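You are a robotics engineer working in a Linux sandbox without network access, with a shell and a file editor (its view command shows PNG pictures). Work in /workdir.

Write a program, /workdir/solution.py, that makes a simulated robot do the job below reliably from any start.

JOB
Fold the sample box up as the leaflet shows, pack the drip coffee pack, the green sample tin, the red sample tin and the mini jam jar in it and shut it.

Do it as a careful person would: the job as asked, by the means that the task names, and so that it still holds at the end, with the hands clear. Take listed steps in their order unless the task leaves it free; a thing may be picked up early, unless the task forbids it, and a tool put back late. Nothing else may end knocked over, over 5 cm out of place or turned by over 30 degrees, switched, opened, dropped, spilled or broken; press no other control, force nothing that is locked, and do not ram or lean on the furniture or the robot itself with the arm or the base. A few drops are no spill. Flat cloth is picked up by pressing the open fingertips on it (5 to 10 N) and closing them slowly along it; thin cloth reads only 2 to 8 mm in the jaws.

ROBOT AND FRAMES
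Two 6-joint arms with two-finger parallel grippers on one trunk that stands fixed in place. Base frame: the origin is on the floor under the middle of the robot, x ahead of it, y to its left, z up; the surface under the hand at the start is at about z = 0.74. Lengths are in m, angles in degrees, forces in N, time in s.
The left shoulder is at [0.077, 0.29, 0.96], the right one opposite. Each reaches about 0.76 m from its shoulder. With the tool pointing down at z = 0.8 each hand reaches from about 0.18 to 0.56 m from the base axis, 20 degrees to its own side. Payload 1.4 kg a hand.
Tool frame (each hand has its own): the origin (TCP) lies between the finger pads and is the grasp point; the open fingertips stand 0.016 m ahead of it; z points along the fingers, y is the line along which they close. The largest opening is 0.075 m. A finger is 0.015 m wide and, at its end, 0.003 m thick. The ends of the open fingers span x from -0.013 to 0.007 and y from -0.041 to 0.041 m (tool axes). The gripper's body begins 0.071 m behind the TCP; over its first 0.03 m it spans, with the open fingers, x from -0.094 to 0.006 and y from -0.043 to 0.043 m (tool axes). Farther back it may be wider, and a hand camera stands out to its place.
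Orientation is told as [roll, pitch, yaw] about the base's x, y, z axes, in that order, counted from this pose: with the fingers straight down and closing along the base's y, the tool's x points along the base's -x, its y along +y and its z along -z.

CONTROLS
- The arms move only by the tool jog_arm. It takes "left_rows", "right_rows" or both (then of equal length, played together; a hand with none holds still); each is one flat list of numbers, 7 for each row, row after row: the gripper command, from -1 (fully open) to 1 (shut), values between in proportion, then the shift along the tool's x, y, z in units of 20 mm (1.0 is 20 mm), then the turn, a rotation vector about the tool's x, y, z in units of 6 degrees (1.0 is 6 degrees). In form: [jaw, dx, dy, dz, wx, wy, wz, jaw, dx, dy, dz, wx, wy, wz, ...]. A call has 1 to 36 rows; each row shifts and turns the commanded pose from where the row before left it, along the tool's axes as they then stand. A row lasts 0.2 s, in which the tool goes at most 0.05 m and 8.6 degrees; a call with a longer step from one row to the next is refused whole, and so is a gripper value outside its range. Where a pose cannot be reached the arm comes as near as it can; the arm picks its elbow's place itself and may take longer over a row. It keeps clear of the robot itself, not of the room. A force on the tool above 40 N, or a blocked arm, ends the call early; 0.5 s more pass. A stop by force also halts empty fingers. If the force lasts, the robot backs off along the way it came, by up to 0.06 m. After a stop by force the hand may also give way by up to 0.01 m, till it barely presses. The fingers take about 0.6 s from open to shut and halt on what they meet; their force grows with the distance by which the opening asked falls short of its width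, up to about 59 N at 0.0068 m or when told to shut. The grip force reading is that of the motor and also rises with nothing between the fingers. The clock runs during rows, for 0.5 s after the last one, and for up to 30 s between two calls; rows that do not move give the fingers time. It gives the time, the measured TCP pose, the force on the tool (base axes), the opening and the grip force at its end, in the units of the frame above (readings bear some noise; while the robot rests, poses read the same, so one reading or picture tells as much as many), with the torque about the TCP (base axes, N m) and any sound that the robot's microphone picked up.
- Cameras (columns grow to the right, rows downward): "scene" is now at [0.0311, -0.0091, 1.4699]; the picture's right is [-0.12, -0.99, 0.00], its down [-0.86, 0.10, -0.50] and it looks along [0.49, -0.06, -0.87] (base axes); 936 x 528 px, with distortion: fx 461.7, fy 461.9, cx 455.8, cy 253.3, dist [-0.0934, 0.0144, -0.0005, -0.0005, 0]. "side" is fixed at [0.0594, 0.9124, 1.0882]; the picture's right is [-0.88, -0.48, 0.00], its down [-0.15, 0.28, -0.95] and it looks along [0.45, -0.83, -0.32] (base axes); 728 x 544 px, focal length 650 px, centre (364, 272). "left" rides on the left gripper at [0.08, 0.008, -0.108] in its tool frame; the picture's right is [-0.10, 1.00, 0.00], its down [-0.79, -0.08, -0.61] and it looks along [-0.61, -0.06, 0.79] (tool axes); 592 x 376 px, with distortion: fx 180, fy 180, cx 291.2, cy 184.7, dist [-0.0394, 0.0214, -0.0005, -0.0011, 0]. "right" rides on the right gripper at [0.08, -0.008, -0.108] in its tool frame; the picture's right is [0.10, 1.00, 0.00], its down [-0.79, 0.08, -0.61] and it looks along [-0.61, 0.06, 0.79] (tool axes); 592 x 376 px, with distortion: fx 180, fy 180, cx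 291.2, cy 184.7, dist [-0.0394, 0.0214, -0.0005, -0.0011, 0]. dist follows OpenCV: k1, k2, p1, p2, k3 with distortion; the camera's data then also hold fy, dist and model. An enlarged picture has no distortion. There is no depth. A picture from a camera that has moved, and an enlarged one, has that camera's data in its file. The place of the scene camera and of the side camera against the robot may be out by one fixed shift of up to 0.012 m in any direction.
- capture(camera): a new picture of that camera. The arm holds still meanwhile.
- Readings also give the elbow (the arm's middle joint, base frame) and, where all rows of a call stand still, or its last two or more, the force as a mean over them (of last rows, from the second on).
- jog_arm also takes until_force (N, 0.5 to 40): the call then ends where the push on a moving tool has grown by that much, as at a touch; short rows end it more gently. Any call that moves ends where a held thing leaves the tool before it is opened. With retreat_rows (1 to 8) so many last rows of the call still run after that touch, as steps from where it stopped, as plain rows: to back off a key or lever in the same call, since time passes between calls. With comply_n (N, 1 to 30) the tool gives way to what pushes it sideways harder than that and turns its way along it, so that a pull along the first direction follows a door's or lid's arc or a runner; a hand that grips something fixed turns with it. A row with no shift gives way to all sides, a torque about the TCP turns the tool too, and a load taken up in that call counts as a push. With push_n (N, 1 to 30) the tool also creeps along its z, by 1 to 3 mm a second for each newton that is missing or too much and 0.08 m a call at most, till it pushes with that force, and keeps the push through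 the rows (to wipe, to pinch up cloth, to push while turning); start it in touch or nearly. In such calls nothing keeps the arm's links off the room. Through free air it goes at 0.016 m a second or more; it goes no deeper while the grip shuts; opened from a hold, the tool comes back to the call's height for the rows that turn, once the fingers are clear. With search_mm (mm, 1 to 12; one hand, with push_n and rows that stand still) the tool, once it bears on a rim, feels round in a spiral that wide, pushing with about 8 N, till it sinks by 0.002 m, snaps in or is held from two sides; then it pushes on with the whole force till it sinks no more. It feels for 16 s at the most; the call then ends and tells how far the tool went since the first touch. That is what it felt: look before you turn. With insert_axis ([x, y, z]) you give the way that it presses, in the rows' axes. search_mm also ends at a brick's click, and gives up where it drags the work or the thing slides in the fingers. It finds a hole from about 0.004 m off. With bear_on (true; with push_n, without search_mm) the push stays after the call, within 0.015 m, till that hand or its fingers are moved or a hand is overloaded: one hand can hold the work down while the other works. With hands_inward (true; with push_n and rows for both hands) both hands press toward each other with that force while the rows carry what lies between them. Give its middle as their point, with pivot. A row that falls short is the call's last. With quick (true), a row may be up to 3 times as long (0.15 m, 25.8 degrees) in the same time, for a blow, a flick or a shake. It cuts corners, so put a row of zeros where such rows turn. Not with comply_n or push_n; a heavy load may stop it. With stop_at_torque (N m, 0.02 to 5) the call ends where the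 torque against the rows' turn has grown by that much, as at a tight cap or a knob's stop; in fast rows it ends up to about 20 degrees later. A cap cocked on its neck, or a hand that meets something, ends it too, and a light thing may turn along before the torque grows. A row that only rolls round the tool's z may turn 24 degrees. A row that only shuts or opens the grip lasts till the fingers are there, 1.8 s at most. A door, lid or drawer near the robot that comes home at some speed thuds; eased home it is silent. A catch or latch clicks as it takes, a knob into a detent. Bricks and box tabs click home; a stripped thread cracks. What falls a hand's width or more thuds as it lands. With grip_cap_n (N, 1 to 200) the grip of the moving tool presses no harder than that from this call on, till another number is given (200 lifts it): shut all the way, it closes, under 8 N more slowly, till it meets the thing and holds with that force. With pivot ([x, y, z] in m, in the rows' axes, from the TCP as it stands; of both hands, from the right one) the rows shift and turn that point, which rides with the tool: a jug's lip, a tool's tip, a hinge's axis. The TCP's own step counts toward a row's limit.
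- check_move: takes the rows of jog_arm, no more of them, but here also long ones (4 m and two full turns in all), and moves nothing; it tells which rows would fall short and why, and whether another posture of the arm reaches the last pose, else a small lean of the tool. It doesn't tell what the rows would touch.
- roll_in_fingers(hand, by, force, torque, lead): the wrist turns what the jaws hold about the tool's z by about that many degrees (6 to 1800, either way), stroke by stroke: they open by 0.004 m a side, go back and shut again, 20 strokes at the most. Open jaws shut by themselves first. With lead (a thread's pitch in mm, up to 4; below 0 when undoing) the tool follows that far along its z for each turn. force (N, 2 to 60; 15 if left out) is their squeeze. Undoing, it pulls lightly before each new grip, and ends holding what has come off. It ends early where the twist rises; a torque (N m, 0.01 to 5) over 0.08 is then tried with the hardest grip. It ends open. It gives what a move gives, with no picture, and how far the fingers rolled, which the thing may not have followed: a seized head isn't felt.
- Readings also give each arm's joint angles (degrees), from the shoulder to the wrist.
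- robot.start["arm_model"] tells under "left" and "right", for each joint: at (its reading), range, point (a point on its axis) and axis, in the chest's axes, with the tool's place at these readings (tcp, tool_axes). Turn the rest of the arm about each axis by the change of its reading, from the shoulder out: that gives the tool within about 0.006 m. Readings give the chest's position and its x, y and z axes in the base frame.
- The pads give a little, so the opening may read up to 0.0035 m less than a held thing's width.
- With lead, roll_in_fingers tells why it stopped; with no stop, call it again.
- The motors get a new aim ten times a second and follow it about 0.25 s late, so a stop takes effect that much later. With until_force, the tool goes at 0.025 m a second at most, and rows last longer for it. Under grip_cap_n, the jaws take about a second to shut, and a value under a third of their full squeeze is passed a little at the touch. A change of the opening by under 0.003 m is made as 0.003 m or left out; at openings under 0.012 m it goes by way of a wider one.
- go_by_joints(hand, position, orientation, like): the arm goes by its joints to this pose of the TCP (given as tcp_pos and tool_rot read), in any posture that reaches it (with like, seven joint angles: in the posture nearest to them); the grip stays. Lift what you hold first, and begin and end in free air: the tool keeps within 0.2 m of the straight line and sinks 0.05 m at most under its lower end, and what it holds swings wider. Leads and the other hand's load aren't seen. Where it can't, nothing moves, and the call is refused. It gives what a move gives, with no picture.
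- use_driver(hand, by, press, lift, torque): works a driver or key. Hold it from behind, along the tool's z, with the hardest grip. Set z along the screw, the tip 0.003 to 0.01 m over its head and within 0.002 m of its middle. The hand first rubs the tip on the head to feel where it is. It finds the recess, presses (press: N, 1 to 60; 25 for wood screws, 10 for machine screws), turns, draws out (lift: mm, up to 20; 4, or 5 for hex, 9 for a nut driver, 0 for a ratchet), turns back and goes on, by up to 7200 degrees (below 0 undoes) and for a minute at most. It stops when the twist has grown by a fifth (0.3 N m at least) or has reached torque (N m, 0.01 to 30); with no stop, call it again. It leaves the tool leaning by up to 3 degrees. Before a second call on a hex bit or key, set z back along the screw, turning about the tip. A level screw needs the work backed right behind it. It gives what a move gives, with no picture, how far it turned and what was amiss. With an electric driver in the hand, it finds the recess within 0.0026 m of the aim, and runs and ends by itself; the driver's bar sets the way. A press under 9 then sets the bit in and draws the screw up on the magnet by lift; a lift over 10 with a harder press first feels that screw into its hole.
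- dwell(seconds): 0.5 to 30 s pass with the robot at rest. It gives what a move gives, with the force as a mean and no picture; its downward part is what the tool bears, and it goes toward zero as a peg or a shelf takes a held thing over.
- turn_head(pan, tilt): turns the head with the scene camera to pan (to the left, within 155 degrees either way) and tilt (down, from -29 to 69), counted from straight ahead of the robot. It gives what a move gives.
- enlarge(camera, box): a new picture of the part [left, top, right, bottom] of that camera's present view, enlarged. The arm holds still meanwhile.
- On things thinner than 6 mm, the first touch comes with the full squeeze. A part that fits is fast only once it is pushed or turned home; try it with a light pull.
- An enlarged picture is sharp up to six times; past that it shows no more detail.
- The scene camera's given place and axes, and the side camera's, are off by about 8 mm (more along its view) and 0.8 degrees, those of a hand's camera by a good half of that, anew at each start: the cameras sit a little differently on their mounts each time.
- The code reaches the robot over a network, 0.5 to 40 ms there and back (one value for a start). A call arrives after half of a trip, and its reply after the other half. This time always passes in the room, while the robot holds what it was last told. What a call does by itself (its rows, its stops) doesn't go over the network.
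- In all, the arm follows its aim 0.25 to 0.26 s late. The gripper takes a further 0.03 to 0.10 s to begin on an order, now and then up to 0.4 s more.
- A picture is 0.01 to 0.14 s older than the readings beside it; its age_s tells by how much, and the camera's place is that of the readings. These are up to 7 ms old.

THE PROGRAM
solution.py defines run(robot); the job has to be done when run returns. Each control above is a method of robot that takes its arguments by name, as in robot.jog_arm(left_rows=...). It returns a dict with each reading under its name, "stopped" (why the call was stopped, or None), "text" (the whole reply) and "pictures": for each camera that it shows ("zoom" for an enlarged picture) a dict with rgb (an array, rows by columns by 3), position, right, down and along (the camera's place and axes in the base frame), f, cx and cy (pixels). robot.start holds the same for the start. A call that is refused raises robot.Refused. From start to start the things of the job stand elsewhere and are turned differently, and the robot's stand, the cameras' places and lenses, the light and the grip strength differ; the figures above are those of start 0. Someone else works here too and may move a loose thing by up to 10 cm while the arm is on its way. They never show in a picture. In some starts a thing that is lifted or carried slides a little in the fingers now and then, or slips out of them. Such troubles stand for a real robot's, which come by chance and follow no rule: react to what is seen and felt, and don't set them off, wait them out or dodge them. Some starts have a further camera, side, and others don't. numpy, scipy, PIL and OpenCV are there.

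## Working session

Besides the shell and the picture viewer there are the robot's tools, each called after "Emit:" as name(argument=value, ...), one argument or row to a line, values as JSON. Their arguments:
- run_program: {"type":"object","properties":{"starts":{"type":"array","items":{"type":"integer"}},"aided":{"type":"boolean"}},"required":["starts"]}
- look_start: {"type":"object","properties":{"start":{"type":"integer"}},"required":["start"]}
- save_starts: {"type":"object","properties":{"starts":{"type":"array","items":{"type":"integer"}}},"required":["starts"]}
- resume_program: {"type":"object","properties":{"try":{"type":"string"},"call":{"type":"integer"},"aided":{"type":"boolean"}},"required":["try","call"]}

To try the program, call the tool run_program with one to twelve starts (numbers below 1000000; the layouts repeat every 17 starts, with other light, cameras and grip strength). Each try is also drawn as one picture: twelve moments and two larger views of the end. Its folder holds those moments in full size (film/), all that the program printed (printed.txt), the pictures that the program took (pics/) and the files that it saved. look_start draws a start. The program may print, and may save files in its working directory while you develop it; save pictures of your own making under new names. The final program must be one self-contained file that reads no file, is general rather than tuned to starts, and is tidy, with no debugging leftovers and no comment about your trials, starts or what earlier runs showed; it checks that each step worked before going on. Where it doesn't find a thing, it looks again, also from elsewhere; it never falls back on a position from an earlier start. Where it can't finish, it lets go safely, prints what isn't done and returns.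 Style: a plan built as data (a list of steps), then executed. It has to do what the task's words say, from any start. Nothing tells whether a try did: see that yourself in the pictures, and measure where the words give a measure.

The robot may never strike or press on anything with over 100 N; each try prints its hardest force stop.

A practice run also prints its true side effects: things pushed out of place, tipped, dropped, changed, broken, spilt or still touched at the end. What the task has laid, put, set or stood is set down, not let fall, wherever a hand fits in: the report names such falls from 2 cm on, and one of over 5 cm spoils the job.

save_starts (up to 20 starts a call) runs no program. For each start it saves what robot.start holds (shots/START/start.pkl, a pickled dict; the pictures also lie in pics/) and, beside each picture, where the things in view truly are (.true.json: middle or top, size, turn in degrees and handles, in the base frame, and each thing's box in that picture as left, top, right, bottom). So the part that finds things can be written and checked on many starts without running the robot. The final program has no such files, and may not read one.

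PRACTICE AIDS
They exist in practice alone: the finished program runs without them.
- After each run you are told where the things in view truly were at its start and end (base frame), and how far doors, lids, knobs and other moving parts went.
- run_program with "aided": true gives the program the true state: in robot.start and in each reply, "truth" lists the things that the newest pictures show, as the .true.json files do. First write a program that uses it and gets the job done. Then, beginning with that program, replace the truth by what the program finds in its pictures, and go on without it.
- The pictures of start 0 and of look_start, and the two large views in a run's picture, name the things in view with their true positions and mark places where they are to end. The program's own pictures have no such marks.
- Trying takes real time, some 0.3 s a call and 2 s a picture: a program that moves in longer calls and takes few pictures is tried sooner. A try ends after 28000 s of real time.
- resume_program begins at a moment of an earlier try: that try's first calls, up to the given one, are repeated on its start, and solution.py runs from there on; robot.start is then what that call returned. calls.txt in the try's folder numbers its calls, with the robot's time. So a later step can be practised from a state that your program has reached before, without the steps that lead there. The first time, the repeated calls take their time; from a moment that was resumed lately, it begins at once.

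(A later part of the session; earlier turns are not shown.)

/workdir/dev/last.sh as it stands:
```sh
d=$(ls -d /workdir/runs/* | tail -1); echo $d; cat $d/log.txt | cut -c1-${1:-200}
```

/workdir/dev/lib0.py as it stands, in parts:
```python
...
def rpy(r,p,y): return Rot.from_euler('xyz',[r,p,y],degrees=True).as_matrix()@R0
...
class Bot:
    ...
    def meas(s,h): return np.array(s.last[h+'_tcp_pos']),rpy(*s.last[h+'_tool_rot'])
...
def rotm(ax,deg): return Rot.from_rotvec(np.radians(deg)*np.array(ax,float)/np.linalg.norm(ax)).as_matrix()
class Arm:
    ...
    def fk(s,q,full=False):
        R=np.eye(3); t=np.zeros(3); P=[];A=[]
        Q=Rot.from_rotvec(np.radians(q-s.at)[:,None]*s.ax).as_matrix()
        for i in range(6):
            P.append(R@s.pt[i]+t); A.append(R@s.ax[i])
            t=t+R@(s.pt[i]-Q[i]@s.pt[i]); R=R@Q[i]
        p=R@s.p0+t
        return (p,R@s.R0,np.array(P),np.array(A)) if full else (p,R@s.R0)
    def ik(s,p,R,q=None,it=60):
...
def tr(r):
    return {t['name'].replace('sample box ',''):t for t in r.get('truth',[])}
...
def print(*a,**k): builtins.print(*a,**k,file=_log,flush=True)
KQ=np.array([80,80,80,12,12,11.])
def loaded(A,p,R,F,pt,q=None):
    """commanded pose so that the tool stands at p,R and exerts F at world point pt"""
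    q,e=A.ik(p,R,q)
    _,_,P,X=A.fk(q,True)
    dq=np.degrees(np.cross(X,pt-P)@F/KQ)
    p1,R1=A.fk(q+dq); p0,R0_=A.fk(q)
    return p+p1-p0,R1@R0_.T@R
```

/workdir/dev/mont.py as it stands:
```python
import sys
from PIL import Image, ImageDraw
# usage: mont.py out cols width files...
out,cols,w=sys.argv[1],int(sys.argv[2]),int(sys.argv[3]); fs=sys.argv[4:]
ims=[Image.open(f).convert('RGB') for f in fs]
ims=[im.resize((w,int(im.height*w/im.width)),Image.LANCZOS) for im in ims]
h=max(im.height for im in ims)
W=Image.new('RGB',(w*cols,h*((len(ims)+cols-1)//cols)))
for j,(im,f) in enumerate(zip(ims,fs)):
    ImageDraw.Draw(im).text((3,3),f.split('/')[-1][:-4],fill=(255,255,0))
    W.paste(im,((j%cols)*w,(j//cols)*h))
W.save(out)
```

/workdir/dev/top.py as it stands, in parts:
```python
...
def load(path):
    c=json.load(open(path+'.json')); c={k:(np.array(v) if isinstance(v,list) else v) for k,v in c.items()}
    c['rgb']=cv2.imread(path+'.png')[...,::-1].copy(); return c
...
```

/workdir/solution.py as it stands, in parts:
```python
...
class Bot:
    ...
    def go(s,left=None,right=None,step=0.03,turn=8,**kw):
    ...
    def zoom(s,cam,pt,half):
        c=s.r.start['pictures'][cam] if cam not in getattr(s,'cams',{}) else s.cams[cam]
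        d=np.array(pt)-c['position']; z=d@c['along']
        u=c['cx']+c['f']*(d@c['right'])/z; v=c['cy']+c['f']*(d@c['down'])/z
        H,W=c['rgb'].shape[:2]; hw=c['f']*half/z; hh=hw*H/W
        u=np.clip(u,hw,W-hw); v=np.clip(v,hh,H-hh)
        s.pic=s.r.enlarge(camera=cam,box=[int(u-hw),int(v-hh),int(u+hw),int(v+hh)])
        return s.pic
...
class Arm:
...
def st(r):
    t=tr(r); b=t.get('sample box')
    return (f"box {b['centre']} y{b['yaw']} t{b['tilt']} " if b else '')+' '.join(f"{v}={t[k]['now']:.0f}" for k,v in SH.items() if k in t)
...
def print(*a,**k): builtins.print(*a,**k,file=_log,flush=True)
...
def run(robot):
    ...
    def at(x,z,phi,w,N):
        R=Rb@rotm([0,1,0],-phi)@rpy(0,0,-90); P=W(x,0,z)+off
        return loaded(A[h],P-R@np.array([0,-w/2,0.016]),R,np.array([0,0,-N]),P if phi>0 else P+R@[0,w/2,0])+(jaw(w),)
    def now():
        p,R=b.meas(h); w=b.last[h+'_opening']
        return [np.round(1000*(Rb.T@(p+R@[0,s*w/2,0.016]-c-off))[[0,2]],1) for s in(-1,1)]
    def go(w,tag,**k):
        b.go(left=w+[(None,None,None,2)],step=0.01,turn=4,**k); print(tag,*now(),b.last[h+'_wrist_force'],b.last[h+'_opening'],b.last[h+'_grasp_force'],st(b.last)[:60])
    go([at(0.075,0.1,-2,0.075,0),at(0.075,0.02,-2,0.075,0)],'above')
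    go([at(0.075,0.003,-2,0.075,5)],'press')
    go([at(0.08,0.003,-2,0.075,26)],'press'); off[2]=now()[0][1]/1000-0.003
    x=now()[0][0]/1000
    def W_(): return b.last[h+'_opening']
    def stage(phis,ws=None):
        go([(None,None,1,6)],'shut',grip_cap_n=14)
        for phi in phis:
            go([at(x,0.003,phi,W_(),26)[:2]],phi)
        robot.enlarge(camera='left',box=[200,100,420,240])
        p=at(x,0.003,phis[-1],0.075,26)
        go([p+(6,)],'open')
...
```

```bash
cd /workdir; sh dev/last.sh
```

```text
/workdir/runs/016_start16
box [0.33, 0.201, 0.741] y-4.0 t0 L=0 R=0 LFe=-0 RFe=-0 LBe=0 RBe=0 F=-0 T=-0 I=-0 B=-0
above [75.  23.4] [149.9  21. ] [0.0, 0.6, 0.2] 0.0749 0.2 box [0.33, 0.201, 0.741] y-4.0 t0 L=0 R=0 RFe=-0 RBe=0 F=-0 
press [71.5  3.2] [146.4  -0. ] [1.6, -1.1, 4.1] 0.0749 0.1 box [0.33, 0.201, 0.741] y-4.0 t0 L=-0 R=0 RFe=0 RBe=0 F=0 T
press [69.8  1.6] [144.6  -3.3] [1.9, -0.8, 25.2] 0.0749 0.0 box [0.33, 0.201, 0.741] y-4.0 t0 L=-0 R=0 RFe=0 RBe=0 F=0 T
shut [70.6  3. ] [132.3  -2.7] [-0.1, -1.1, 25.7] 0.0619 13.3 box [0.33, 0.201, 0.741] y-4.0 t0 L=-0 R=-0 RFe=0 RBe=0 F=0 
4 [69.3  0.7] [130.7   5. ] [1.4, -2.4, 25.4] 0.0616 10.3 box [0.33, 0.201, 0.741] y-4.0 t0 L=-0 R=12 RFe=0 RBe=0 F=0 
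9 [67.8 -0.5] [128.3   8.4] [1.4, -0.2, 25.6] 0.0612 9.0 box [0.33, 0.201, 0.741] y-4.0 t0 L=-0 R=18 RFe=0 RBe=0 F=0 
14 [67.6 -1.2] [126.4  12.8] [0.2, 0.4, 23.3] 0.0604 13.2 box [0.33, 0.201, 0.741] y-4.0 t0 L=-0 R=24 RFe=0 RBe=0 F=0 
open [70.1 -0. ] [142.4  18. ] [0.1, -0.2, 22.9] 0.0745 0.0 box [0.33, 0.201, 0.741] y-4.0 t0 L=-0 R=6 RFe=0 RBe=0 F=0 T
level [68.6  1.9] [143.5   2.1] [0.6, -1.5, 24.8] 0.0749 0.1 box [0.33, 0.201, 0.741] y-4.0 t0 L=-0 R=6 RFe=0 RBe=0 F=0 T
shut [68.8  1.6] [130.7  -0. ] [1.8, -1.1, 24.8] 0.0619 14.6 box [0.33, 0.201, 0.741] y-4.0 t0 L=-0 R=6 RFe=0 RBe=0 F=-0 
8 [69.   0.1] [129.7   8.1] [0.8, -0.5, 24.7] 0.0612 10.7 box [0.33, 0.201, 0.741] y-4.0 t0 L=-0 R=18 RFe=0 RBe=0 F=-0
16 [68.6 -1.8] [125.8  13.9] [1.1, -0.6, 22.6] 0.0593 8.7 box [0.33, 0.201, 0.741] y-4.0 t0 L=-0 R=28 RFe=0 RBe=0 F=0 
24 [69.4 -3.8] [106.6  11.6] [2.2, 1.5, 18.0] 0.0403 0.1 box [0.329, 0.201, 0.741] y-4.0 t0 L=0 R=9 LFe=0 RFe=0 RBe=0
open [71.6 -2.4] [138.7  29. ] [-0.4, -0.7, 18.3] 0.0741 0.0 box [0.329, 0.201, 0.741] y-4.0 t0 L=0 R=9 RFe=0 RBe=0 F=0 T
level [70.7  1.2] [145.2   2. ] [1.7, -1.4, 25.4] 0.0745 0.0 box [0.329, 0.201, 0.741] y-4.0 t0 L=0 R=9 RFe=0 RBe=0 F=0 T
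shut [71.4  1.4] [129.5   0.2] [1.1, -1.0, 25.6] 0.0581 14.1 box [0.329, 0.2, 0.741] y-4.0 t0 L=0 R=10 RFe=0 RBe=0 F=0 T=
5 [72.6  0.5] [130.2   6.1] [0.2, -0.1, 24.3] 0.0578 11.9 box [0.329, 0.2, 0.741] y-4.0 t0 L=0 R=18 RFe=0 RBe=0 F=0 T=
10 [71.4 -0.8] [127.9   9.5] [0.8, -0.2, 23.1] 0.0574 9.5 box [0.329, 0.2, 0.741] y-4.0 t0 L=0 R=20 RFe=0 RBe=0 F=0 T=
15 [77.1 -1.4] [120.6  10.6] [-0.7, 0.0, 20.5] 0.0452 0.0 box [0.327, 0.201, 0.741] y-4.0 t0 L=0 R=10 RFe=-0 RBe=0 F=0
20 [77.1 -3.7] [92.3  1.5] [1.6, 0.0, 16.7] 0.016 0.2 box [0.328, 0.2, 0.741] y-4.0 t0 L=0 R=10 LFe=0 RFe=-0 RBe=0
open [78.5 -2.2] [147.1  25.8] [0.8, -0.8, 18.2] 0.0741 0.0 box [0.328, 0.2, 0.741] y-4.0 t0 L=0 R=10 RFe=-0 RBe=0 F=0 T
box [0.328, 0.2, 0.741] y-4.0 t0 L=0 R=10 RFe=-0 RBe=0 F=0 T=-0 I=-0 B=0 Lid=-0 RW=0
shut [87.4 -2.5] [87.4 -2.5] [-1.8, -0.7, 17.6] 0.0 0.1 box [0.333, 0.199, 0.741] y-3.0 t0 L=0 R=10 LFe=0 RFe=-0 RBe
   !! {'stopped': 'stopped in row 9 (left hand): the arm was blocked (hand on something outside); the commanded pose is now the measured one'}
25 [86.6  0.9] [86.6  0.9] [1.0, 0.4, 0.6] 0.0 0.0 box [0.325, 0.199, 0.742] y-4.0 t0 L=0 R=10 LFe=0 RFe=-0 RBe
30 [58.8 -6.7] [58.8 -6.7] [5.2, 0.8, 18.4] 0.0 0.1 box [0.314, 0.202, 0.741] y-5.0 t0 L=0 R=10 LFe=0 RFe=-0 RBe
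open [59.5 -4.5] [124.3  30.6] [0.6, -0.8, 21.5] 0.0737 0.0 box [0.314, 0.202, 0.741] y-5.0 t0 L=0 R=10 RFe=-0 RBe=0 F=0
box [0.314, 0.202, 0.741] y-5.0 t0 L=0 R=10 RFe=-0 RBe=0 F=0 T=-0 I=-0 B=0 Lid=-0 RW=0
```

```bash
cd /workdir; ls runs/016_start16/pics | grep png; python dev/mont.py m.png 3 500 runs/016_start16/pics/0*zoom.png
```

```text
000_left.png
000_right.png
000_scene.png
000_side.png
012_zoom.png
021_zoom.png
032_zoom.png
041_zoom.png
045_zoom.png
```

View /workdir/m.png

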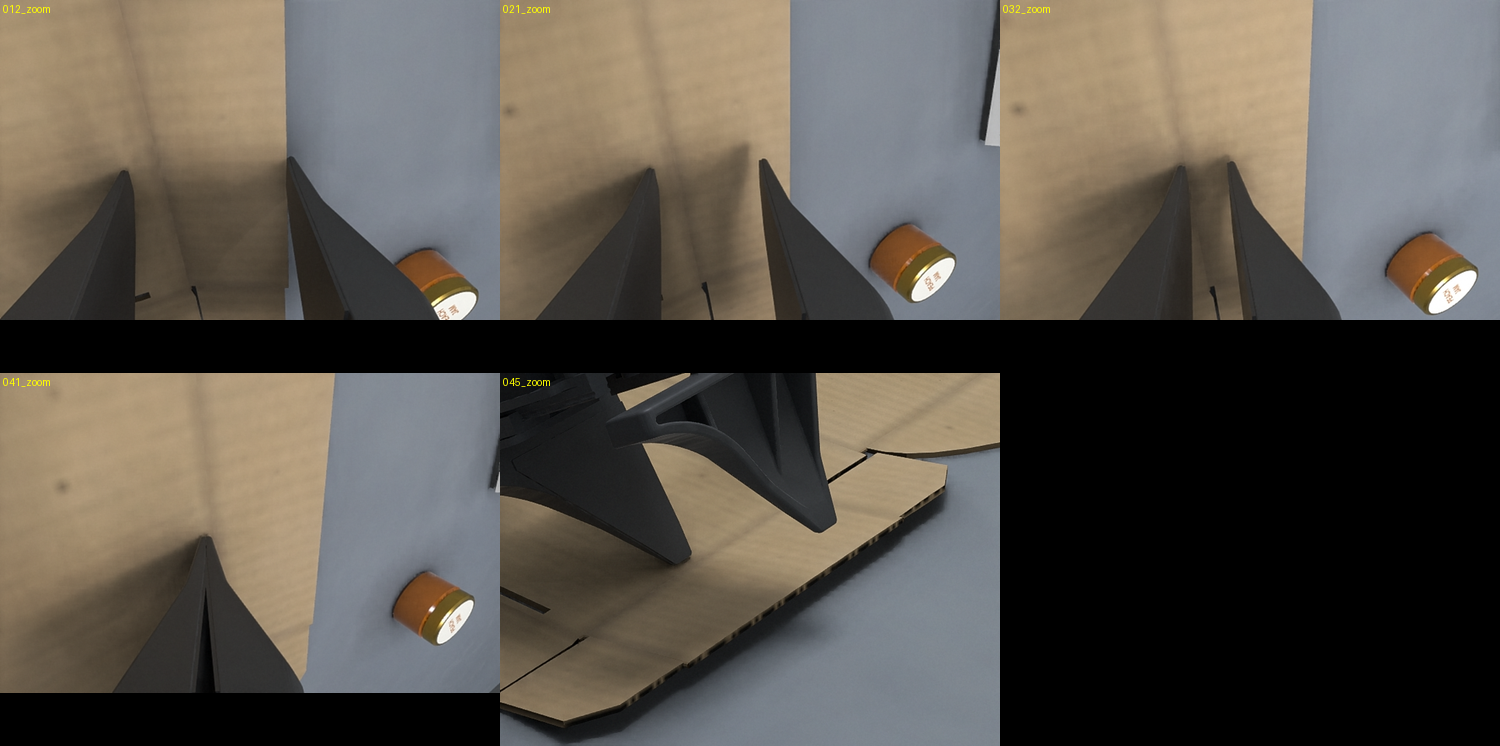

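```bash
cd /workdir; python - <<'E'
s=open('solution.py').read()
i=s.index("    def stage(")
s=s[:i].replace("0.075,26)],'press')","0.075,30)],'press')")+'''    def stage(phis,cap=26):
        go([(None,None,1,6)],'shut',grip_cap_n=cap)
        for phi in phis:
            go([at(x,0.003,phi,W_(),30)[:2]],phi)
        robot.enlarge(camera='left',box=[200,100,420,240])
        p=at(x,0.003,phis[-1],0.075,30)
        go([p+(6,)],'open')
    stage((6,12,18,24,30))
    go([at(x,0.003,0,0.075,30)],'level')
    stage((7,14,20))
    go([at(x,0.003,0,0.075,30)],'level')
    stage((10,20),20)
    print(st(robot.dwell(seconds=5)))
    stage((25,30),16)
    print(st(robot.dwell(seconds=20)))
    b.zoom('side',W(0.1,0,0.02),0.1)
'''
open('solution.py','w').write(s)
E
```

```text
(no output)
```

Emit:
run_program(
  starts=[16],
  aided=true,
)

```text
start 16: the program ran to its end; ended at 106 s after 34 calls; force stops 0; side effects: sb box is still touched; picture: runs/017_start16/film.png
truly, at the start (base frame, m): sample box middle [0.33, 0.201, 0.741], turned -4.0 degrees; drip coffee pack middle [0.34, -0.142, 0.754], turned -177.0 degrees; sample box inside top [0.33, 0.202, 0.743], turned -4.0 degrees; sample tin middle [0.522, -0.167, 0.754], turned -86.0 degrees; sample tin middle [0.384, -0.055, 0.754], turned 156.0 degrees; mini jam jar middle [0.549, 0.052, 0.757], turned 116.0 degrees; sample box inner wall middle [0.319, 0.04, 0.741], turned to -0.0 degrees (shut 90.0, open 0.0); sample box wall top middle [0.321, 0.068, 0.741], turned to -0.0 degrees (shut 90.0, open 0.0); sample box left front ear middle [0.211, 0.103, 0.741], turned to -0.0 degrees (shut 90.0, open 0.0); sample box front wall middle [0.323, 0.097, 0.741], turned to -0.0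 degrees (shut 90.0, open 0.0); sample box left side middle [0.218, 0.208, 0.741], turned to 0.0 degrees (shut 90.0, open 0.0); sample box right front ear middle [0.434, 0.088, 0.741], turned to -0.0 degrees (shut 90.0, open 0.0); sample box right side middle [0.441, 0.193, 0.741], turned to 0.0 degrees (shut 90.0, open 0.0); sample box left back ear middle [0.225, 0.311, 0.741], turned to 0.0 degrees (shut 90.0, open 0.0); sample box back wall middle [0.337, 0.305, 0.741], turned to -0.0 degrees (shut 90.0, open 0.0); sample box right back ear middle [0.448, 0.297, 0.741], turned to 0.0 degrees (shut 90.0, open 0.0)
truly, at the end (base frame, m): sample box middle [0.316, 0.198, 0.741], turned -4.0 degrees; drip coffee pack middle [0.34, -0.142, 0.754], turned -177.0 degrees; sample box inside top [0.316, 0.2, 0.743], turned -4.0 degrees; sample tin middle [0.522, -0.167, 0.754], turned -86.0 degrees; sample tin middle [0.384, -0.055, 0.754], turned 156.0 degrees; mini jam jar middle [0.549, 0.052, 0.757], turned 116.0 degrees; sample box right side middle [0.428, 0.19, 0.742], turned to 1.3 degrees (shut 90.0, open 0.0); sample box right front ear middle [0.419, 0.085, 0.742], turned to -0.0 degrees (shut 90.0, open 0.0); sample box right back ear middle [0.436, 0.293, 0.742], turned to 0.0 degrees (shut 90.0, open 0.0); sample box front wall middle [0.308, 0.094, 0.742], turned to 0.0 degrees (shut 90.0, open 0.0); sample box back wall middle [0.324, 0.302, 0.741], turned to 0.0 degrees (shut 90.0, open 0.0); sample box wall top middle [0.306, 0.066, 0.742], turned to -0.0 degrees (shut 90.0, open 0.0); sample box inner wall middle [0.304, 0.038, 0.742], turned to -0.0 degrees (shut 90.0, open 0.0); sample box right lid wing middle [0.433, 0.396, 0.742], turned to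 0.0 degrees (shut 90.0, open 0.0); sample box left side middle [0.205, 0.207, 0.742], turned to 0.0 degrees (shut 90.0, open 0.0); sample box lid middle [0.332, 0.401, 0.742], turned to -0.0 degrees (shut 90.0, open 0.0)
truly, parts that move: sample box inner wall turns from 90 (shut) to 0 (open) degrees: -0 at the start, -0 to -0 on the way, -0 at the end; sample box wall top turns from 90 (shut) to 0 (open) degrees: -0 at the start, -0 to -0 on the way, -0 at the end; sample box left front ear turns from 90 (shut) to 0 (open) degrees: -0 at the start, -0 to 0.1 on the way, 0 at the end; sample box front wall turns from 90 (shut) to 0 (open) degrees: -0 at the start, -0 to -0 on the way, 0 at the end; sample box left side turns from 90 (shut) to 0 (open) degrees: 0 at the start, 0 to 0 on the way, 0 at the end; sample box right front ear turns from 90 (shut) to 0 (open) degrees: -0 at the start, -0 to -0 on the way, -0 at the end; sample box right side turns from 90 (shut) to 0 (open) degrees: 0 at the start, 0 to 1.3 on the way, 1.3 at the end; sample box left back ear turns from 90 (shut) to 0 (open) degrees: 0 at the start, 0 to 0 on the way, 0 at the end
```

```bash
cd /workdir; sh dev/last.sh
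```

```text
/workdir/runs/017_start16
box [0.33, 0.201, 0.741] y-4.0 t0 L=0 R=0 LFe=-0 RFe=-0 LBe=0 RBe=0 F=-0 T=-0 I=-0 B=-0
above [75.7 22.9] [150.6  20.4] [1.1, -0.2, 0.6] 0.0749 0.1 box [0.33, 0.201, 0.741] y-4.0 t0 L=0 R=0 RFe=-0 RBe=0 F=-0 
press [70.8  3. ] [145.6  -0.6] [1.0, -0.4, 5.7] 0.0749 0.1 box [0.33, 0.201, 0.741] y-4.0 t0 L=-0 R=0 RFe=0 RBe=0 F=0 T
press [66.7  0.6] [141.4  -5.1] [0.8, -0.7, 29.3] 0.0749 0.0 box [0.33, 0.201, 0.741] y-4.0 t0 L=-0 R=0 RFe=-0 RBe=0 F=0 
shut [67.3  3.3] [129.7  -3.1] [2.2, -2.4, 28.6] 0.0627 26.7 box [0.33, 0.201, 0.741] y-4.0 t0 L=-0 R=0 RFe=-0 RBe=0 F=-0
6 [74.2  0.6] [107.4   3.6] [-2.0, -1.1, 28.6] 0.0334 0.1 box [0.328, 0.201, 0.741] y-4.0 t0 L=0 R=0 RFe=0 RBe=0 F=0 T
12 [72.7 -1.8] [72.7 -1.8] [-1.6, 1.1, 27.1] 0.0 41.9 box [0.329, 0.2, 0.741] y-4.0 t0 L=0 R=0 LFe=0 RFe=0 RBe=0 F
18 [70.8 -4.2] [70.8 -4.2] [4.3, 0.7, 18.0] 0.0 41.9 box [0.329, 0.2, 0.741] y-4.0 t0 L=0 R=0 LFe=0 RFe=0 RBe=0 F
   !! {'stopped': 'stopped in row 4 (left hand): the arm was blocked (hand on something outside); the commanded pose is now the measured one'}
24 [82.1  0.8] [82.1  0.8] [1.3, 0.2, 0.0] 0.0 42.2 box [0.329, 0.2, 0.742] y-4.0 t0 L=0 R=0 LFe=0 RFe=0 RBe=0 F
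30 [53.1 -8.7] [53.1 -8.7] [3.1, 1.8, 23.3] 0.0 41.8 box [0.316, 0.202, 0.741] y-5.0 t0 L=0 R=0 LFe=0 RFe=0 LBe=0
open [54.4 -6.4] [119.6  27.9] [-0.4, -0.3, 24.6] 0.0737 0.0 box [0.316, 0.202, 0.741] y-5.0 t0 L=0 R=0 RFe=0 RBe=0 F=0 T
level [55.1 -0.5] [129.5  -3.5] [2.3, -1.3, 29.6] 0.0745 0.0 box [0.316, 0.202, 0.741] y-5.0 t0 L=0 R=0 RFe=0 RBe=0 F=0 T
shut [55.4 -0.6] [113.3  -5.1] [1.0, -1.5, 30.4] 0.0581 26.3 box [0.316, 0.202, 0.741] y-5.0 t0 L=0 R=1 RFe=0 RBe=0 F=0 T
7 [57.9 -2.6] [84.9 -1.6] [-2.5, 0.2, 31.3] 0.027 0.0 box [0.317, 0.202, 0.741] y-5.0 t0 L=0 R=0 RFe=0 RBe=0 F=0 T
14 [56.5 -5. ] [56.5 -5. ] [-1.6, -0.2, 28.6] 0.0 25.0 box [0.318, 0.202, 0.741] y-4.0 t0 L=0 R=0 LFe=0 RFe=0 RBe=0
20 [55.1 -7.2] [55.1 -7.2] [2.2, 0.5, 25.5] 0.0 25.0 box [0.318, 0.202, 0.741] y-4.0 t0 L=0 R=0 LFe=0 RFe=0 RBe=0
open [56.4 -4.8] [126.4  18.2] [-1.6, -0.8, 27.9] 0.0737 0.1 box [0.318, 0.201, 0.741] y-4.0 t0 L=0 R=0 RFe=0 RBe=0 F=0 T
level [57.3 -0.6] [131.7  -3.2] [1.8, -1.7, 30.3] 0.0745 0.1 box [0.318, 0.201, 0.741] y-4.0 t0 L=0 R=0 RFe=0 RBe=0 F=0 T
shut [57.8 -0.8] [115.   -5.1] [2.1, -1.0, 30.5] 0.0574 16.7 box [0.318, 0.202, 0.741] y-4.0 t0 L=0 R=1 RFe=0 RBe=0 F=0 T
10 [59.  -3.1] [94.5  0.6] [-4.8, -2.3, 30.6] 0.0357 0.0 box [0.318, 0.201, 0.741] y-4.0 t0 L=0 R=1 RFe=0 RBe=0 F=0 T
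20 [58.7 -4.9] [58.7 -4.9] [-0.5, 0.4, 25.1] 0.0 41.6 box [0.32, 0.201, 0.741] y-4.0 t0 L=0 R=1 LFe=0 RFe=0 RBe=0 
open [58.7 -4.1] [128.9  19.6] [0.0, 0.4, 26.3] 0.0741 0.2 box [0.32, 0.201, 0.741] y-4.0 t0 L=0 R=1 RFe=0 RBe=0 F=0 T=
box [0.32, 0.201, 0.741] y-4.0 t0 L=0 R=1 RFe=0 RBe=0 F=0 T=-0 I=-0 B=0 Lid=-0 RW=0
shut [68.7 -2.3] [68.7 -2.3] [-2.4, -0.2, 26.2] 0.0 0.0 box [0.324, 0.199, 0.741] y-4.0 t0 L=0 R=1 LFe=0 RFe=0 RBe=0
25 [64.6 -5.6] [64.6 -5.6] [5.4, 1.4, 21.7] 0.0 0.1 box [0.324, 0.199, 0.741] y-4.0 t0 L=0 R=1 LFe=0 RFe=0 RBe=0
   !! {'stopped': 'stopped in row 4 (left hand): the arm was blocked (hand on something outside); the commanded pose is now the measured one'}
30 [70.7 -1.3] [70.7 -1.3] [-1.5, -1.2, 4.9] 0.0 0.2 box [0.32, 0.199, 0.741] y-4.0 t0 L=0 R=1 RFe=0 LBe=0 RBe=0 
open [56.9 -5.2] [121.6  29.3] [2.7, -0.4, 22.8] 0.0733 0.1 box [0.316, 0.198, 0.741] y-4.0 t0 L=0 R=1 RFe=0 RBe=0 F=0 T
box [0.316, 0.198, 0.741] y-4.0 t0 L=0 R=1 RFe=-0 RBe=0 F=0 T=-0 I=-0 B=0 Lid=-0 RW=0
```

```bash
cd /workdir; python - <<'E'
s=open('solution.py').read()
i=s.index("    def stage(")
s=s[:i].replace("0.075,30)],'press')","0.075,26)],'press')")+'''    def stage(phis,cap):
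        go([(None,None,1,6)],'shut',grip_cap_n=cap)
        for phi in phis:
            w=W_()
            go([at(x,0.003,phi,w,26)[:2]],phi)
            if W_()<w-0.015 and cap!=15: break
        p=at(x,0.003,phi,0.075,26)
        go([p+(6,)],'open')
    stage((5,10,15),14)
    go([at(x,0.003,-5,0.075,26)],'level')
    stage((3,10,17,24,30),22)
    go([at(x,0.003,-5,0.075,26)],'level')
    stage((3,10,17,24),20)
    go([at(x,0.003,-5,0.075,26)],'level')
    stage((10,20),15)
    print(st(robot.dwell(seconds=5)))
    stage((25,30),15)
    print(st(robot.dwell(seconds=10)))
    b.zoom('side',W(0.1,0,0.02),0.1)
'''
open('solution.py','w').write(s)
E
```

```text
(no output)
```

Emit:
run_program(
  starts=[16],
  aided=true,
)

```text
start 16: the program ran to its end; ended at 105 s after 37 calls; force stops 0; side effects: sb box is still touched; picture: runs/018_start16/film.png
truly, at the start (base frame, m): sample box middle [0.33, 0.201, 0.741], turned -4.0 degrees; drip coffee pack middle [0.34, -0.142, 0.754], turned -177.0 degrees; sample box inside top [0.33, 0.202, 0.743], turned -4.0 degrees; sample tin middle [0.522, -0.167, 0.754], turned -86.0 degrees; sample tin middle [0.384, -0.055, 0.754], turned 156.0 degrees; mini jam jar middle [0.549, 0.052, 0.757], turned 116.0 degrees; sample box inner wall middle [0.319, 0.04, 0.741], turned to -0.0 degrees (shut 90.0, open 0.0); sample box wall top middle [0.321, 0.068, 0.741], turned to -0.0 degrees (shut 90.0, open 0.0); sample box left front ear middle [0.211, 0.103, 0.741], turned to -0.0 degrees (shut 90.0, open 0.0); sample box front wall middle [0.323, 0.097, 0.741], turned to -0.0 degrees (shut 90.0, open 0.0); sample box left side middle [0.218, 0.208, 0.741], turned to 0.0 degrees (shut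 90.0, open 0.0); sample box right front ear middle [0.434, 0.088, 0.741], turned to -0.0 degrees (shut 90.0, open 0.0); sample box right side middle [0.441, 0.193, 0.741], turned to 0.0 degrees (shut 90.0, open 0.0); sample box left back ear middle [0.225, 0.311, 0.741], turned to 0.0 degrees (shut 90.0, open 0.0); sample box back wall middle [0.337, 0.305, 0.741], turned to -0.0 degrees (shut 90.0, open 0.0); sample box right back ear middle [0.448, 0.297, 0.741], turned to 0.0 degrees (shut 90.0, open 0.0)
truly, at the end (base frame, m): sample box middle [0.311, 0.205, 0.741], turned -6.0 degrees; drip coffee pack middle [0.34, -0.142, 0.754], turned -177.0 degrees; sample box inside top [0.312, 0.207, 0.743], turned -6.0 degrees; sample tin middle [0.522, -0.167, 0.754], turned -86.0 degrees; sample tin middle [0.384, -0.055, 0.754], turned 156.0 degrees; mini jam jar middle [0.549, 0.052, 0.757], turned 116.0 degrees; sample box right side middle [0.421, 0.193, 0.749], turned to 17.1 degrees (shut 90.0, open 0.0); sample box right front ear middle [0.41, 0.089, 0.749], turned to 0.0 degrees (shut 90.0, open 0.0); sample box right back ear middle [0.432, 0.296, 0.749], turned to 0.0 degrees (shut 90.0, open 0.0); sample box front wall middle [0.3, 0.101, 0.742], turned to 0.1 degrees (shut 90.0, open 0.0); sample box back wall middle [0.323, 0.309, 0.742], turned to 0.0 degrees (shut 90.0, open 0.0); sample box wall top middle [0.297, 0.073, 0.742], turned to -0.0 degrees (shut 90.0, open 0.0); sample box inner wall middle [0.294, 0.045, 0.742], turned to -0.0 degrees (shut 90.0, open 0.0); sample box right lid wing middle [0.434, 0.399, 0.742], turned to 0.0 degrees (shut 90.0, open 0.0); sample box left side middle [0.2, 0.217, 0.742], turned to 0.0 degrees (shut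 90.0, open 0.0); sample box lid middle [0.333, 0.407, 0.742], turned to -0.0 degrees (shut 90.0, open 0.0)
truly, parts that move: sample box inner wall turns from 90 (shut) to 0 (open) degrees: -0 at the start, -0 to -0 on the way, -0 at the end; sample box wall top turns from 90 (shut) to 0 (open) degrees: -0 at the start, -0 to -0 on the way, -0 at the end; sample box left front ear turns from 90 (shut) to 0 (open) degrees: -0 at the start, -0 to -0 on the way, 0 at the end; sample box front wall turns from 90 (shut) to 0 (open) degrees: -0 at the start, -0 to 0.4 on the way, 0.1 at the end; sample box left side turns from 90 (shut) to 0 (open) degrees: 0 at the start, 0 to 0 on the way, 0 at the end; sample box right front ear turns from 90 (shut) to 0 (open) degrees: -0 at the start, -0 to -0 on the way, 0 at the end; sample box right side turns from 90 (shut) to 0 (open) degrees: 0 at the start, 0 to 50.8 on the way, 17.1 at the end; sample box left back ear turns from 90 (shut) to 0 (open) degrees: 0 at the start, 0 to 0 on the way, 0 at the end
```

```bash
cd /workdir; sh dev/last.sh | sed 's/ t0 L=-*0//; s/RFe.*//; s/LFe.*//'
```

```text
/workdir/runs/018_start16
box [0.33, 0.201, 0.741] y-4.0 R=0 
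above [75.  23.4] [149.9  21. ] [0.0, 0.6, 0.2] 0.0749 0.2 box [0.33, 0.201, 0.741] y-4.0 R=0 
press [71.5  3.2] [146.4  -0. ] [1.6, -1.1, 4.1] 0.0749 0.1 box [0.33, 0.201, 0.741] y-4.0 R=0 
press [69.8  1.6] [144.6  -3.3] [1.9, -0.8, 25.2] 0.0749 0.0 box [0.33, 0.201, 0.741] y-4.0 R=0 
shut [70.6  3. ] [132.3  -2.7] [-0.1, -1.1, 25.7] 0.0619 13.3 box [0.33, 0.201, 0.741] y-4.0 R=-0 
5 [69.3  0.6] [130.7   5.9] [1.6, -2.5, 24.7] 0.0616 9.8 box [0.33, 0.201, 0.741] y-4.0 R=13 
10 [67.8 -0.7] [127.8   9.3] [1.1, -0.3, 25.7] 0.0608 15.8 box [0.33, 0.201, 0.741] y-4.0 R=19 
15 [67.4 -1.5] [125.9  13.7] [0.4, 0.3, 22.8] 0.0604 12.0 box [0.33, 0.201, 0.741] y-4.0 R=26 
open [70.2 -0.4] [142.1  19.1] [-1.9, 0.2, 23.1] 0.0745 0.1 box [0.33, 0.201, 0.741] y-4.0 R=7 
level [69.9  2.9] [144.6  -3.2] [1.8, -2.1, 25.6] 0.0749 0.0 box [0.33, 0.201, 0.741] y-4.0 R=7 
shut [74.4  2.7] [134.2  -3. ] [0.2, -2.2, 25.1] 0.06 21.5 box [0.332, 0.2, 0.741] y-4.0 R=7 
3 [83.2  0.8] [130.2   4.5] [-0.7, -0.3, 23.2] 0.0471 21.8 box [0.328, 0.201, 0.741] y-4.0 R=16 
10 [79.6 -1.4] [125.7   8.1] [1.5, -0.3, 20.8] 0.0471 21.2 box [0.328, 0.201, 0.741] y-4.0 R=24 
17 [78.1 -2.9] [122.8  12. ] [3.3, 0.0, 18.5] 0.0471 20.2 box [0.328, 0.201, 0.741] y-4.0 R=31 
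24 [78.5 -4.2] [120.3  15.8] [5.4, -0.5, 15.1] 0.0464 22.0 box [0.328, 0.201, 0.741] y-4.0 R=39 
30 [74.8 -3.3] [112.1  18.7] [3.8, 0.4, 16.6] 0.0433 20.9 box [0.322, 0.202, 0.741] y-5.0 R=44 
open [71.7 -4.6] [135.   32.4] [2.6, -0.1, 16.0] 0.0733 0.1 box [0.322, 0.202, 0.741] y-5.0 R=18 
level [72.7  2.2] [147.   -3.7] [2.1, -3.0, 26.3] 0.0745 0.1 box [0.322, 0.202, 0.741] y-5.0 R=18 
shut [78.1  2.5] [124.2  -2.5] [0.3, -1.9, 26.7] 0.0464 16.2 box [0.325, 0.202, 0.742] y-5.0 R=18 
3 [76.5  0.5] [122.4   3.8] [0.7, -1.1, 25.3] 0.046 16.4 box [0.325, 0.202, 0.741] y-5.0 R=29 
10 [75.8 -1.1] [120.2   7.6] [0.6, -1.0, 20.7] 0.0452 15.6 box [0.325, 0.202, 0.741] y-5.0 R=36 
17 [74.9 -2.9] [117.5  11.1] [0.8, -0.6, 22.3] 0.0448 16.3 box [0.325, 0.202, 0.741] y-5.0 R=44 
24 [74.5 -3.9] [114.5  14.7] [4.3, 0.4, 17.9] 0.0441 16.2 box [0.325, 0.202, 0.741] y-5.0 R=51 
open [76.5 -3. ] [143.2  29.2] [0.6, -0.6, 17.7] 0.0741 0.0 box [0.325, 0.202, 0.741] y-5.0 R=22 
level [77.2  2.4] [152.   -1.9] [1.0, -2.2, 25.1] 0.0749 0.0 box [0.325, 0.202, 0.742] y-5.0 R=18 
shut [78.1  2.1] [123.9  -2.9] [1.3, -1.7, 26.0] 0.046 10.8 box [0.325, 0.202, 0.742] y-5.0 R=17 
10 [75.7 -1.5] [120.4   7.5] [2.3, -0.7, 21.8] 0.0456 15.3 box [0.325, 0.202, 0.741] y-5.0 R=35 
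20 [74.7 -3.4] [117.1  12.4] [1.5, -1.1, 19.6] 0.0452 12.4 box [0.325, 0.202, 0.741] y-5.0 R=45 
open [77.4 -2. ] [146.1  25.7] [-0.2, -0.6, 19.4] 0.0741 0.0 box [0.325, 0.202, 0.741] y-5.0 R=22 
box [0.325, 0.202, 0.741] y-5.0 R=22 
shut [82.5 -2.4] [82.5 -2.4] [-3.1, -0.9, 19.2] 0.0 3.0 box [0.328, 0.201, 0.742] y-4.0 R=18 
   !! {'stopped': 'stopped in row 9 (left hand): the arm was blocked (hand on something outside); the commanded pose is now the measured one'}
25 [88.5  1.1] [88.5  1.1] [1.5, -1.3, 0.2] 0.0 0.1 box [0.325, 0.202, 0.742] y-5.0 R=17 
30 [59.7 -6.9] [59.7 -6.9] [4.4, 1.4, 19.3] 0.0 0.1 box [0.313, 0.205, 0.741] y-6.0 R=17 
open [59.6 -4.5] [124.1  30.3] [0.9, -1.7, 21.5] 0.0733 0.1 box [0.311, 0.205, 0.741] y-6.0 R=17 
box [0.311, 0.205, 0.741] y-6.0 R=17 
```

```bash
cd /workdir; cat > /tmp/a.py <<'E'
import pickle,numpy as np,sys
exec(open('dev/lib0.py').read().split('import builtins')[0])
rec=pickle.load(open('runs/018_start16/rec.pkl','rb'))
for cmd,r in rec[4:]:
    t=tr(r); w=t['right side']; p=np.array(r['left_tcp_pos']); R=rpy(*r['left_tool_rot']); o=r['left_opening']
    tip=p+R@[0,-o/2,0.016]
    F=np.array(r['left_wrist_force']); T=np.array(r['left_ft_torque'])
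    M=(T+np.cross(p-tip,F))@np.array(w['axis'])
    roll=np.degrees(np.arctan2(R[0,2],-R[2,2])); Rc=cmd['left'][1]
    print(f"{w['now']:5.1f} open {o*1000:5.1f} roll {roll:5.1f} M {M:5.2f}",F,T)
E
python /tmp/a.py
```

```text
 -0.0 open  61.9 roll  -5.3 M  0.25 [-0.1 -1.1 25.7] [0.12 0.57 0.02]
 13.4 open  61.6 roll   4.8 M -0.13 [ 1.6 -2.5 24.7] [0.1  0.82 0.1 ]
 19.1 open  60.8 roll   9.4 M -0.11 [ 1.1 -0.3 25.7] [-0.09  0.8   0.01]
 25.6 open  60.4 roll  14.4 M -0.13 [ 0.4  0.3 22.8] [-0.07  0.7   0.01]
  6.7 open  74.5 roll  15.1 M  0.17 [-1.9  0.2 23.1] [ 0.02  0.61 -0.04]
  6.7 open  74.9 roll  -4.7 M  0.20 [ 1.8 -2.1 25.6] [0.18 0.75 0.07]
  6.8 open  60.0 roll  -5.5 M  0.19 [ 0.2 -2.2 25.1] [0.2  0.58 0.06]
 16.2 open  47.1 roll   4.5 M -0.01 [-0.7 -0.3 23.2] [0.06 0.53 0.01]
 23.8 open  47.1 roll  11.5 M -0.14 [ 1.5 -0.3 20.8] [0.06 0.52 0.02]
 31.1 open  47.1 roll  18.4 M -0.17 [ 3.3  0.  18.5] [0.06 0.41 0.  ]
 38.7 open  46.4 roll  25.4 M -0.21 [ 5.4 -0.5 15.1] [ 0.12  0.28 -0.04]
 43.9 open  43.3 roll  30.3 M -0.11 [ 3.8  0.4 16.6] [0.03 0.19 0.01]
 17.7 open  73.3 roll  30.2 M  0.10 [ 2.6 -0.1 16. ] [0.04 0.19 0.06]
 17.7 open  74.5 roll  -4.5 M  0.20 [ 2.1 -3.  26.3] [0.25 0.76 0.07]
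 17.8 open  46.4 roll  -6.3 M  0.28 [ 0.3 -1.9 26.7] [0.12 0.37 0.01]
 29.0 open  46.0 roll   4.1 M  0.02 [ 0.7 -1.1 25.3] [0.1  0.51 0.08]
 36.1 open  45.2 roll  11.0 M -0.07 [ 0.6 -1.  20.7] [0.   0.45 0.11]
 43.5 open  44.8 roll  18.0 M  0.06 [ 0.8 -0.6 22.3] [0.11 0.28 0.14]
 50.8 open  44.1 roll  24.9 M -0.12 [ 4.3  0.4 17.9] [0.04 0.25 0.  ]
 21.7 open  74.1 roll  25.7 M  0.18 [ 0.6 -0.6 17.7] [0.01 0.27 0.05]
 18.5 open  74.9 roll  -3.3 M  0.22 [ 1.  -2.2 25.1] [0.17 0.71 0.07]
 17.0 open  46.0 roll  -6.3 M  0.13 [ 1.3 -1.7 26. ] [0.12 0.48 0.01]
 35.4 open  45.6 roll  11.3 M -0.09 [ 2.3 -0.7 21.8] [ 0.18  0.45 -0.11]
 45.2 open  45.2 roll  20.3 M -0.10 [ 1.5 -1.1 19.6] [ 0.08  0.36 -0.08]
 22.0 open  74.1 roll  21.9 M  0.13 [-0.2 -0.6 19.4] [0.06 0.42 0.  ]
 18.0 open   0.0 roll  15.7 M  0.04 [-3.1 -0.9 19.2] [ 0.   -0.08 -0.05]
 17.1 open   0.0 roll  27.6 M  0.01 [ 4.4  1.4 19.3] [-0.09 -0.2  -0.1 ]
 17.1 open  73.3 roll  28.3 M  0.07 [ 0.9 -1.7 21.5] [0.   0.43 0.07]
```

```bash
cd /workdir; cat > /tmp/a.py <<'E'
import pickle,numpy as np,sys
exec(open('dev/lib0.py').read().split('import builtins')[0])
rec=pickle.load(open('runs/018_start16/rec.pkl','rb'))
A=Arm(pickle.load(open('shots/16/start.pkl','rb')),'left')
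np.set_printoptions(precision=2,suppress=True,linewidth=200)
X=[];Y=[]
for cmd,r in rec[1:24]:
    q=np.array(r['left_joint angles'])[[0,1,3,4,5,6]]
    qc,e=A.ik(*cmd['left'],q)
    p,R,P,Ax=A.fk(q,True)
    F=np.array(r['left_wrist_force']); T=np.array(r['left_ft_torque'])
    tau=-(np.cross(Ax,p-P)@F+Ax@T)
    print(q,'dq',qc-q,'tau',tau,F[2],round(e,4))
    X.append(np.radians(qc-q));Y.append(tau)
X=np.array(X);Y=np.array(Y); print((X*Y).sum(0)/(X*X).sum(0))
print(A.lim, A.pt, A.ax, A.p0, A.at)
E
python /tmp/a.py
```

```text
[ 21.5  43.5  92.1  46.1  89.2 -72.3] dq [-0.1   0.48  0.05 -0.33  0.2  -0.31] tau [ 0.24  0.02 -0.05 -0.07 -0.07 -0.01] 0.2 0.0
[ 21.5  45.9  93.2  43.1  88.9 -72.4] dq [-0.1   1.52  0.3  -0.63 -0.46 -0.25] tau [-0.21  1.8   1.37  0.25 -0.01  0.04] 4.1 0.0
[ 21.4  46.8  92.2  44.5  88.4 -72.7] dq [-0.2   7.2   2.47 -3.41 -3.97 -0.32] tau [-0.07  8.99  4.51 -0.99 -0.81 -0.03] 25.2 0.0001
[ 21.4  47.2  91.7  46.   88.1 -72.6] dq [-0.2   6.8   2.97 -4.9  -3.67 -0.42] tau [-0.4   8.9   3.98 -1.37 -0.66 -0.14] 25.7 0.0001
[ 22.8  38.9 106.5  29.7  91.  -71.3] dq [ 0.14  6.11  2.74 -2.13 -3.93  0.69] tau [-0.65  8.61  5.02 -0.05 -0.59  0.07] 24.7 0.0
[ 24.   36.1 112.4  22.7  93.3 -70.4] dq [-0.24  5.5   3.44 -0.21 -5.06  0.92] tau [ 0.02  8.7   4.94  0.13 -0.91  0.2 ] 25.7 0.0001
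[ 24.7  33.1 118.9  14.4  94.8 -70.2] dq [-0.03  5.52  3.27  2.83 -5.27  1.77] tau [ 0.16  7.5   4.26  0.39 -0.95  0.22] 22.8 0.0
[ 24.5  33.8 116.8  15.3  95.5 -70.3] dq [-0.21  5.51  3.48  2.31 -5.78  1.49] tau [-0.17  7.45  3.66  0.01 -0.97  0.22] 23.1 0.0
[ 21.6  47.9  90.4  46.2  88.8 -72.7] dq [-0.37  6.98  3.12 -3.99 -4.89 -0.65] tau [-0.53  9.26  4.67 -1.   -0.66 -0.08] 25.6 0.0001
[ 21.5  48.   90.3  47.   88.4 -72.8] dq [-0.27  6.88  3.22 -4.78 -4.49 -0.55] tau [-0.74  8.85  4.1  -1.26 -0.57 -0.17] 25.1 0.0001
[ 22.6  40.3 104.   31.1  90.8 -71.6] dq [ 0.07  6.04  2.82 -1.56 -4.2   0.56] tau [-0.18  7.91  3.85 -0.52 -0.78  0.04] 23.2 0.0
[ 23.9  35.6 114.1  19.2  93.1 -71. ] dq [ 0.25  5.14  3.75  3.   -5.09  1.9 ] tau [ 0.07  7.31  4.43  0.51 -0.92  0.23] 20.8 0.0
[ 25.2  32.2 122.7   7.5  95.8 -70.6] dq [ 0.25  4.82  3.62  7.16 -5.9   2.93] tau [ 0.36  6.8   4.86  1.34 -1.08  0.4 ] 18.5 0.0
[ 26.2  30.  130.8  -5.2  98.1 -70.5] dq [ 0.69  4.41  3.37 11.66 -6.    4.01] tau [ 0.35  6.03  5.2   2.05 -1.03  0.57] 15.1 0.0
[ 27.7  28.8 136.8 -14.4 100.5 -69.6] dq [ 0.55  4.47  3.59 13.04 -6.26  3.89] tau [ 0.56  6.16  4.78  2.1  -1.2   0.51] 16.6 0.0
[ 27.2  28.8 133.9 -11.1 100.9 -69.5] dq [ 0.12  4.45  3.54 11.34 -6.46  2.94] tau [ 0.3   5.92  4.43  1.84 -1.09  0.41] 16.0 0.0
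[ 21.5  48.2  89.8  46.2  88.3 -73. ] dq [-0.27  6.68  3.72 -3.99 -4.39 -0.35] tau [-0.84  9.69  5.05 -0.87 -0.59 -0.08] 26.3 0.0001
[ 21.6  48.1  90.   47.7  87.5 -72.8] dq [-0.37  6.78  3.52 -5.48 -3.59 -0.55] tau [-0.67  9.62  4.55 -1.15 -0.62 -0.13] 26.7 0.0001
[ 22.9  39.5 105.6  30.6  90.3 -71.6] dq [ 0.1   5.83  3.28 -1.28 -3.93  0.89] tau [-0.25  8.86  4.82 -0.15 -0.85  0.03] 25.3 0.0001
[ 24.   35.1 114.8  19.2  92.7 -70.7] dq [ 0.18  5.57  3.23  2.95 -4.7   1.63] tau [-0.19  7.18  4.24  0.45 -0.72  0.08] 20.7 0.0001
[ 25.4  31.9 123.2   7.7  95.8 -69.7] dq [ 0.1   5.04  3.36  6.9  -5.92  2.08] tau [ 0.01  7.75  4.86  1.15 -1.2   0.23] 22.3 0.0
[ 26.8  29.8 130.9  -4.3  98.3 -69.3] dq [ 0.16  4.57  3.53 10.66 -6.23  2.88] tau [ 0.61  6.72  5.21  1.97 -1.26  0.51] 17.9 0.0
[ 26.1  30.1 127.8  -2.3  98.7 -69.9] dq [-0.07  4.9   3.14  9.93 -6.32  2.6 ] tau [-0.11  6.32  4.16  1.38 -0.92  0.31] 17.7 0.0
[56.77 78.76 78.71 10.07  9.96  7.74]
[[-148.  173.]
 [ -88.  118.]
 [   2.  175.]
 [ -88.   88.]
 [   2.  178.]
 [-118.  118.]] [[0.06 0.3  0.92]
 [0.08 0.29 0.96]
 [0.11 0.26 1.22]
 [0.3  0.1  1.25]
 [0.33 0.07 1.18]
 [0.3  0.1  1.14]] [[ 0.    0.   -1.  ]
 [ 0.65  0.76  0.  ]
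 [ 0.65  0.76  0.  ]
 [ 0.65  0.76  0.  ]
 [ 0.76 -0.65  0.  ]
 [ 0.    0.    1.  ]] [0.25 0.1  1.01] [40.25  9.19 88.07 82.71 89.81 40.02]
```

```bash
cd /workdir; sed -i 's/KQ=np.array(\[80,80,80,12,12,11.\])/KQ=np.array([80,80,80,10,10,10.])/' dev/lib0.py
cat dev/lib0.py - > solution.py <<'E'
Z=np.array([0,0,1.])
def run(robot):
    b=Bot(robot); print(st(robot.start)); A={h:Arm(robot.start,h) for h in ('left','right')}
    b.go(right=[([0.3,-0.3,0.95],None)])
    h='left'
    jaw=lambda w:1-2*w/0.075
    off=np.zeros(3)
    name='right side'
    def frame():
        T=tr(b.last); t=T['sample box']; Rb=rotm(Z,t['yaw']); c=np.array(t['centre']); c[2]=0.743
        return c+Rb@[0.0865,0,0],Rb@[1,0,0]
    H,u=frame()
    def at(d,z,phi,w,N,share=0):
        R=rotm(np.cross(u,Z),phi)@np.c_[np.cross(u,-Z),u,-Z]; P=H-d*u+z*Z+off
        return loaded(A[h],P-R@np.array([0,-w/2,0.016]),R,-N*Z,P+R@[0,w*share,0])+(jaw(w),)
    def now():
        p,R=b.meas(h); w=b.last[h+'_opening']
        return [np.round(1000*np.array([u,Z])@(p+R@[0,s*w/2,0.016]-H-off),1) for s in(-1,1)]
    def go(w,tag,**k):
        b.go(left=w+[(None,None,None,2)],step=0.012,turn=4,**k); T=tr(b.last)
        print(tag,*now(),b.last[h+'_wrist_force'],b.last[h+'_opening'],b.last[h+'_grasp_force'],T[name]['now'] if name in T else '?',T['sample box']['centre'][:2])
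    def W_(): return b.last[h+'_opening']
    def stage(d,phis,cap,N=28,first=False,phi0=-3):
        nonlocal H,u
        H,u=frame()
        go([at(d,0.012,phi0,0.075,0)],'above')
        go([at(d,0,phi0,0.075,4,0.5)],'touch')
        go([at(d,0,phi0,0.075,N,0.5)],'press')
        if first: off[2]=now()[0][1]/1000
        go([(None,None,1,6)],'shut',grip_cap_n=cap)
        d=-now()[0][0]/1000
        for phi in phis:
            go([at(d,0,phi,W_(),N)[:2]],phi)
            if W_()<0.002: break
        go([at(d,0,phi,0.075,N)+(6,)],'open')
        go([at(d,0,0,0.075,N/2),at(d,0,0,0.075,0)],'level')
    go([at(0.018,0.1,0,0.075,0)],'high')
    stage(0.018,(5,10,16),14,first=True)
    stage(0.022,(8,20,30,38),15)
    stage(0.028,(8,20,30,38),15)
    stage(0.032,(8,20,30),15)
    print(st(robot.dwell(seconds=10)))
    b.zoom('side',H,0.1)
E
```

```text
(no output)
```

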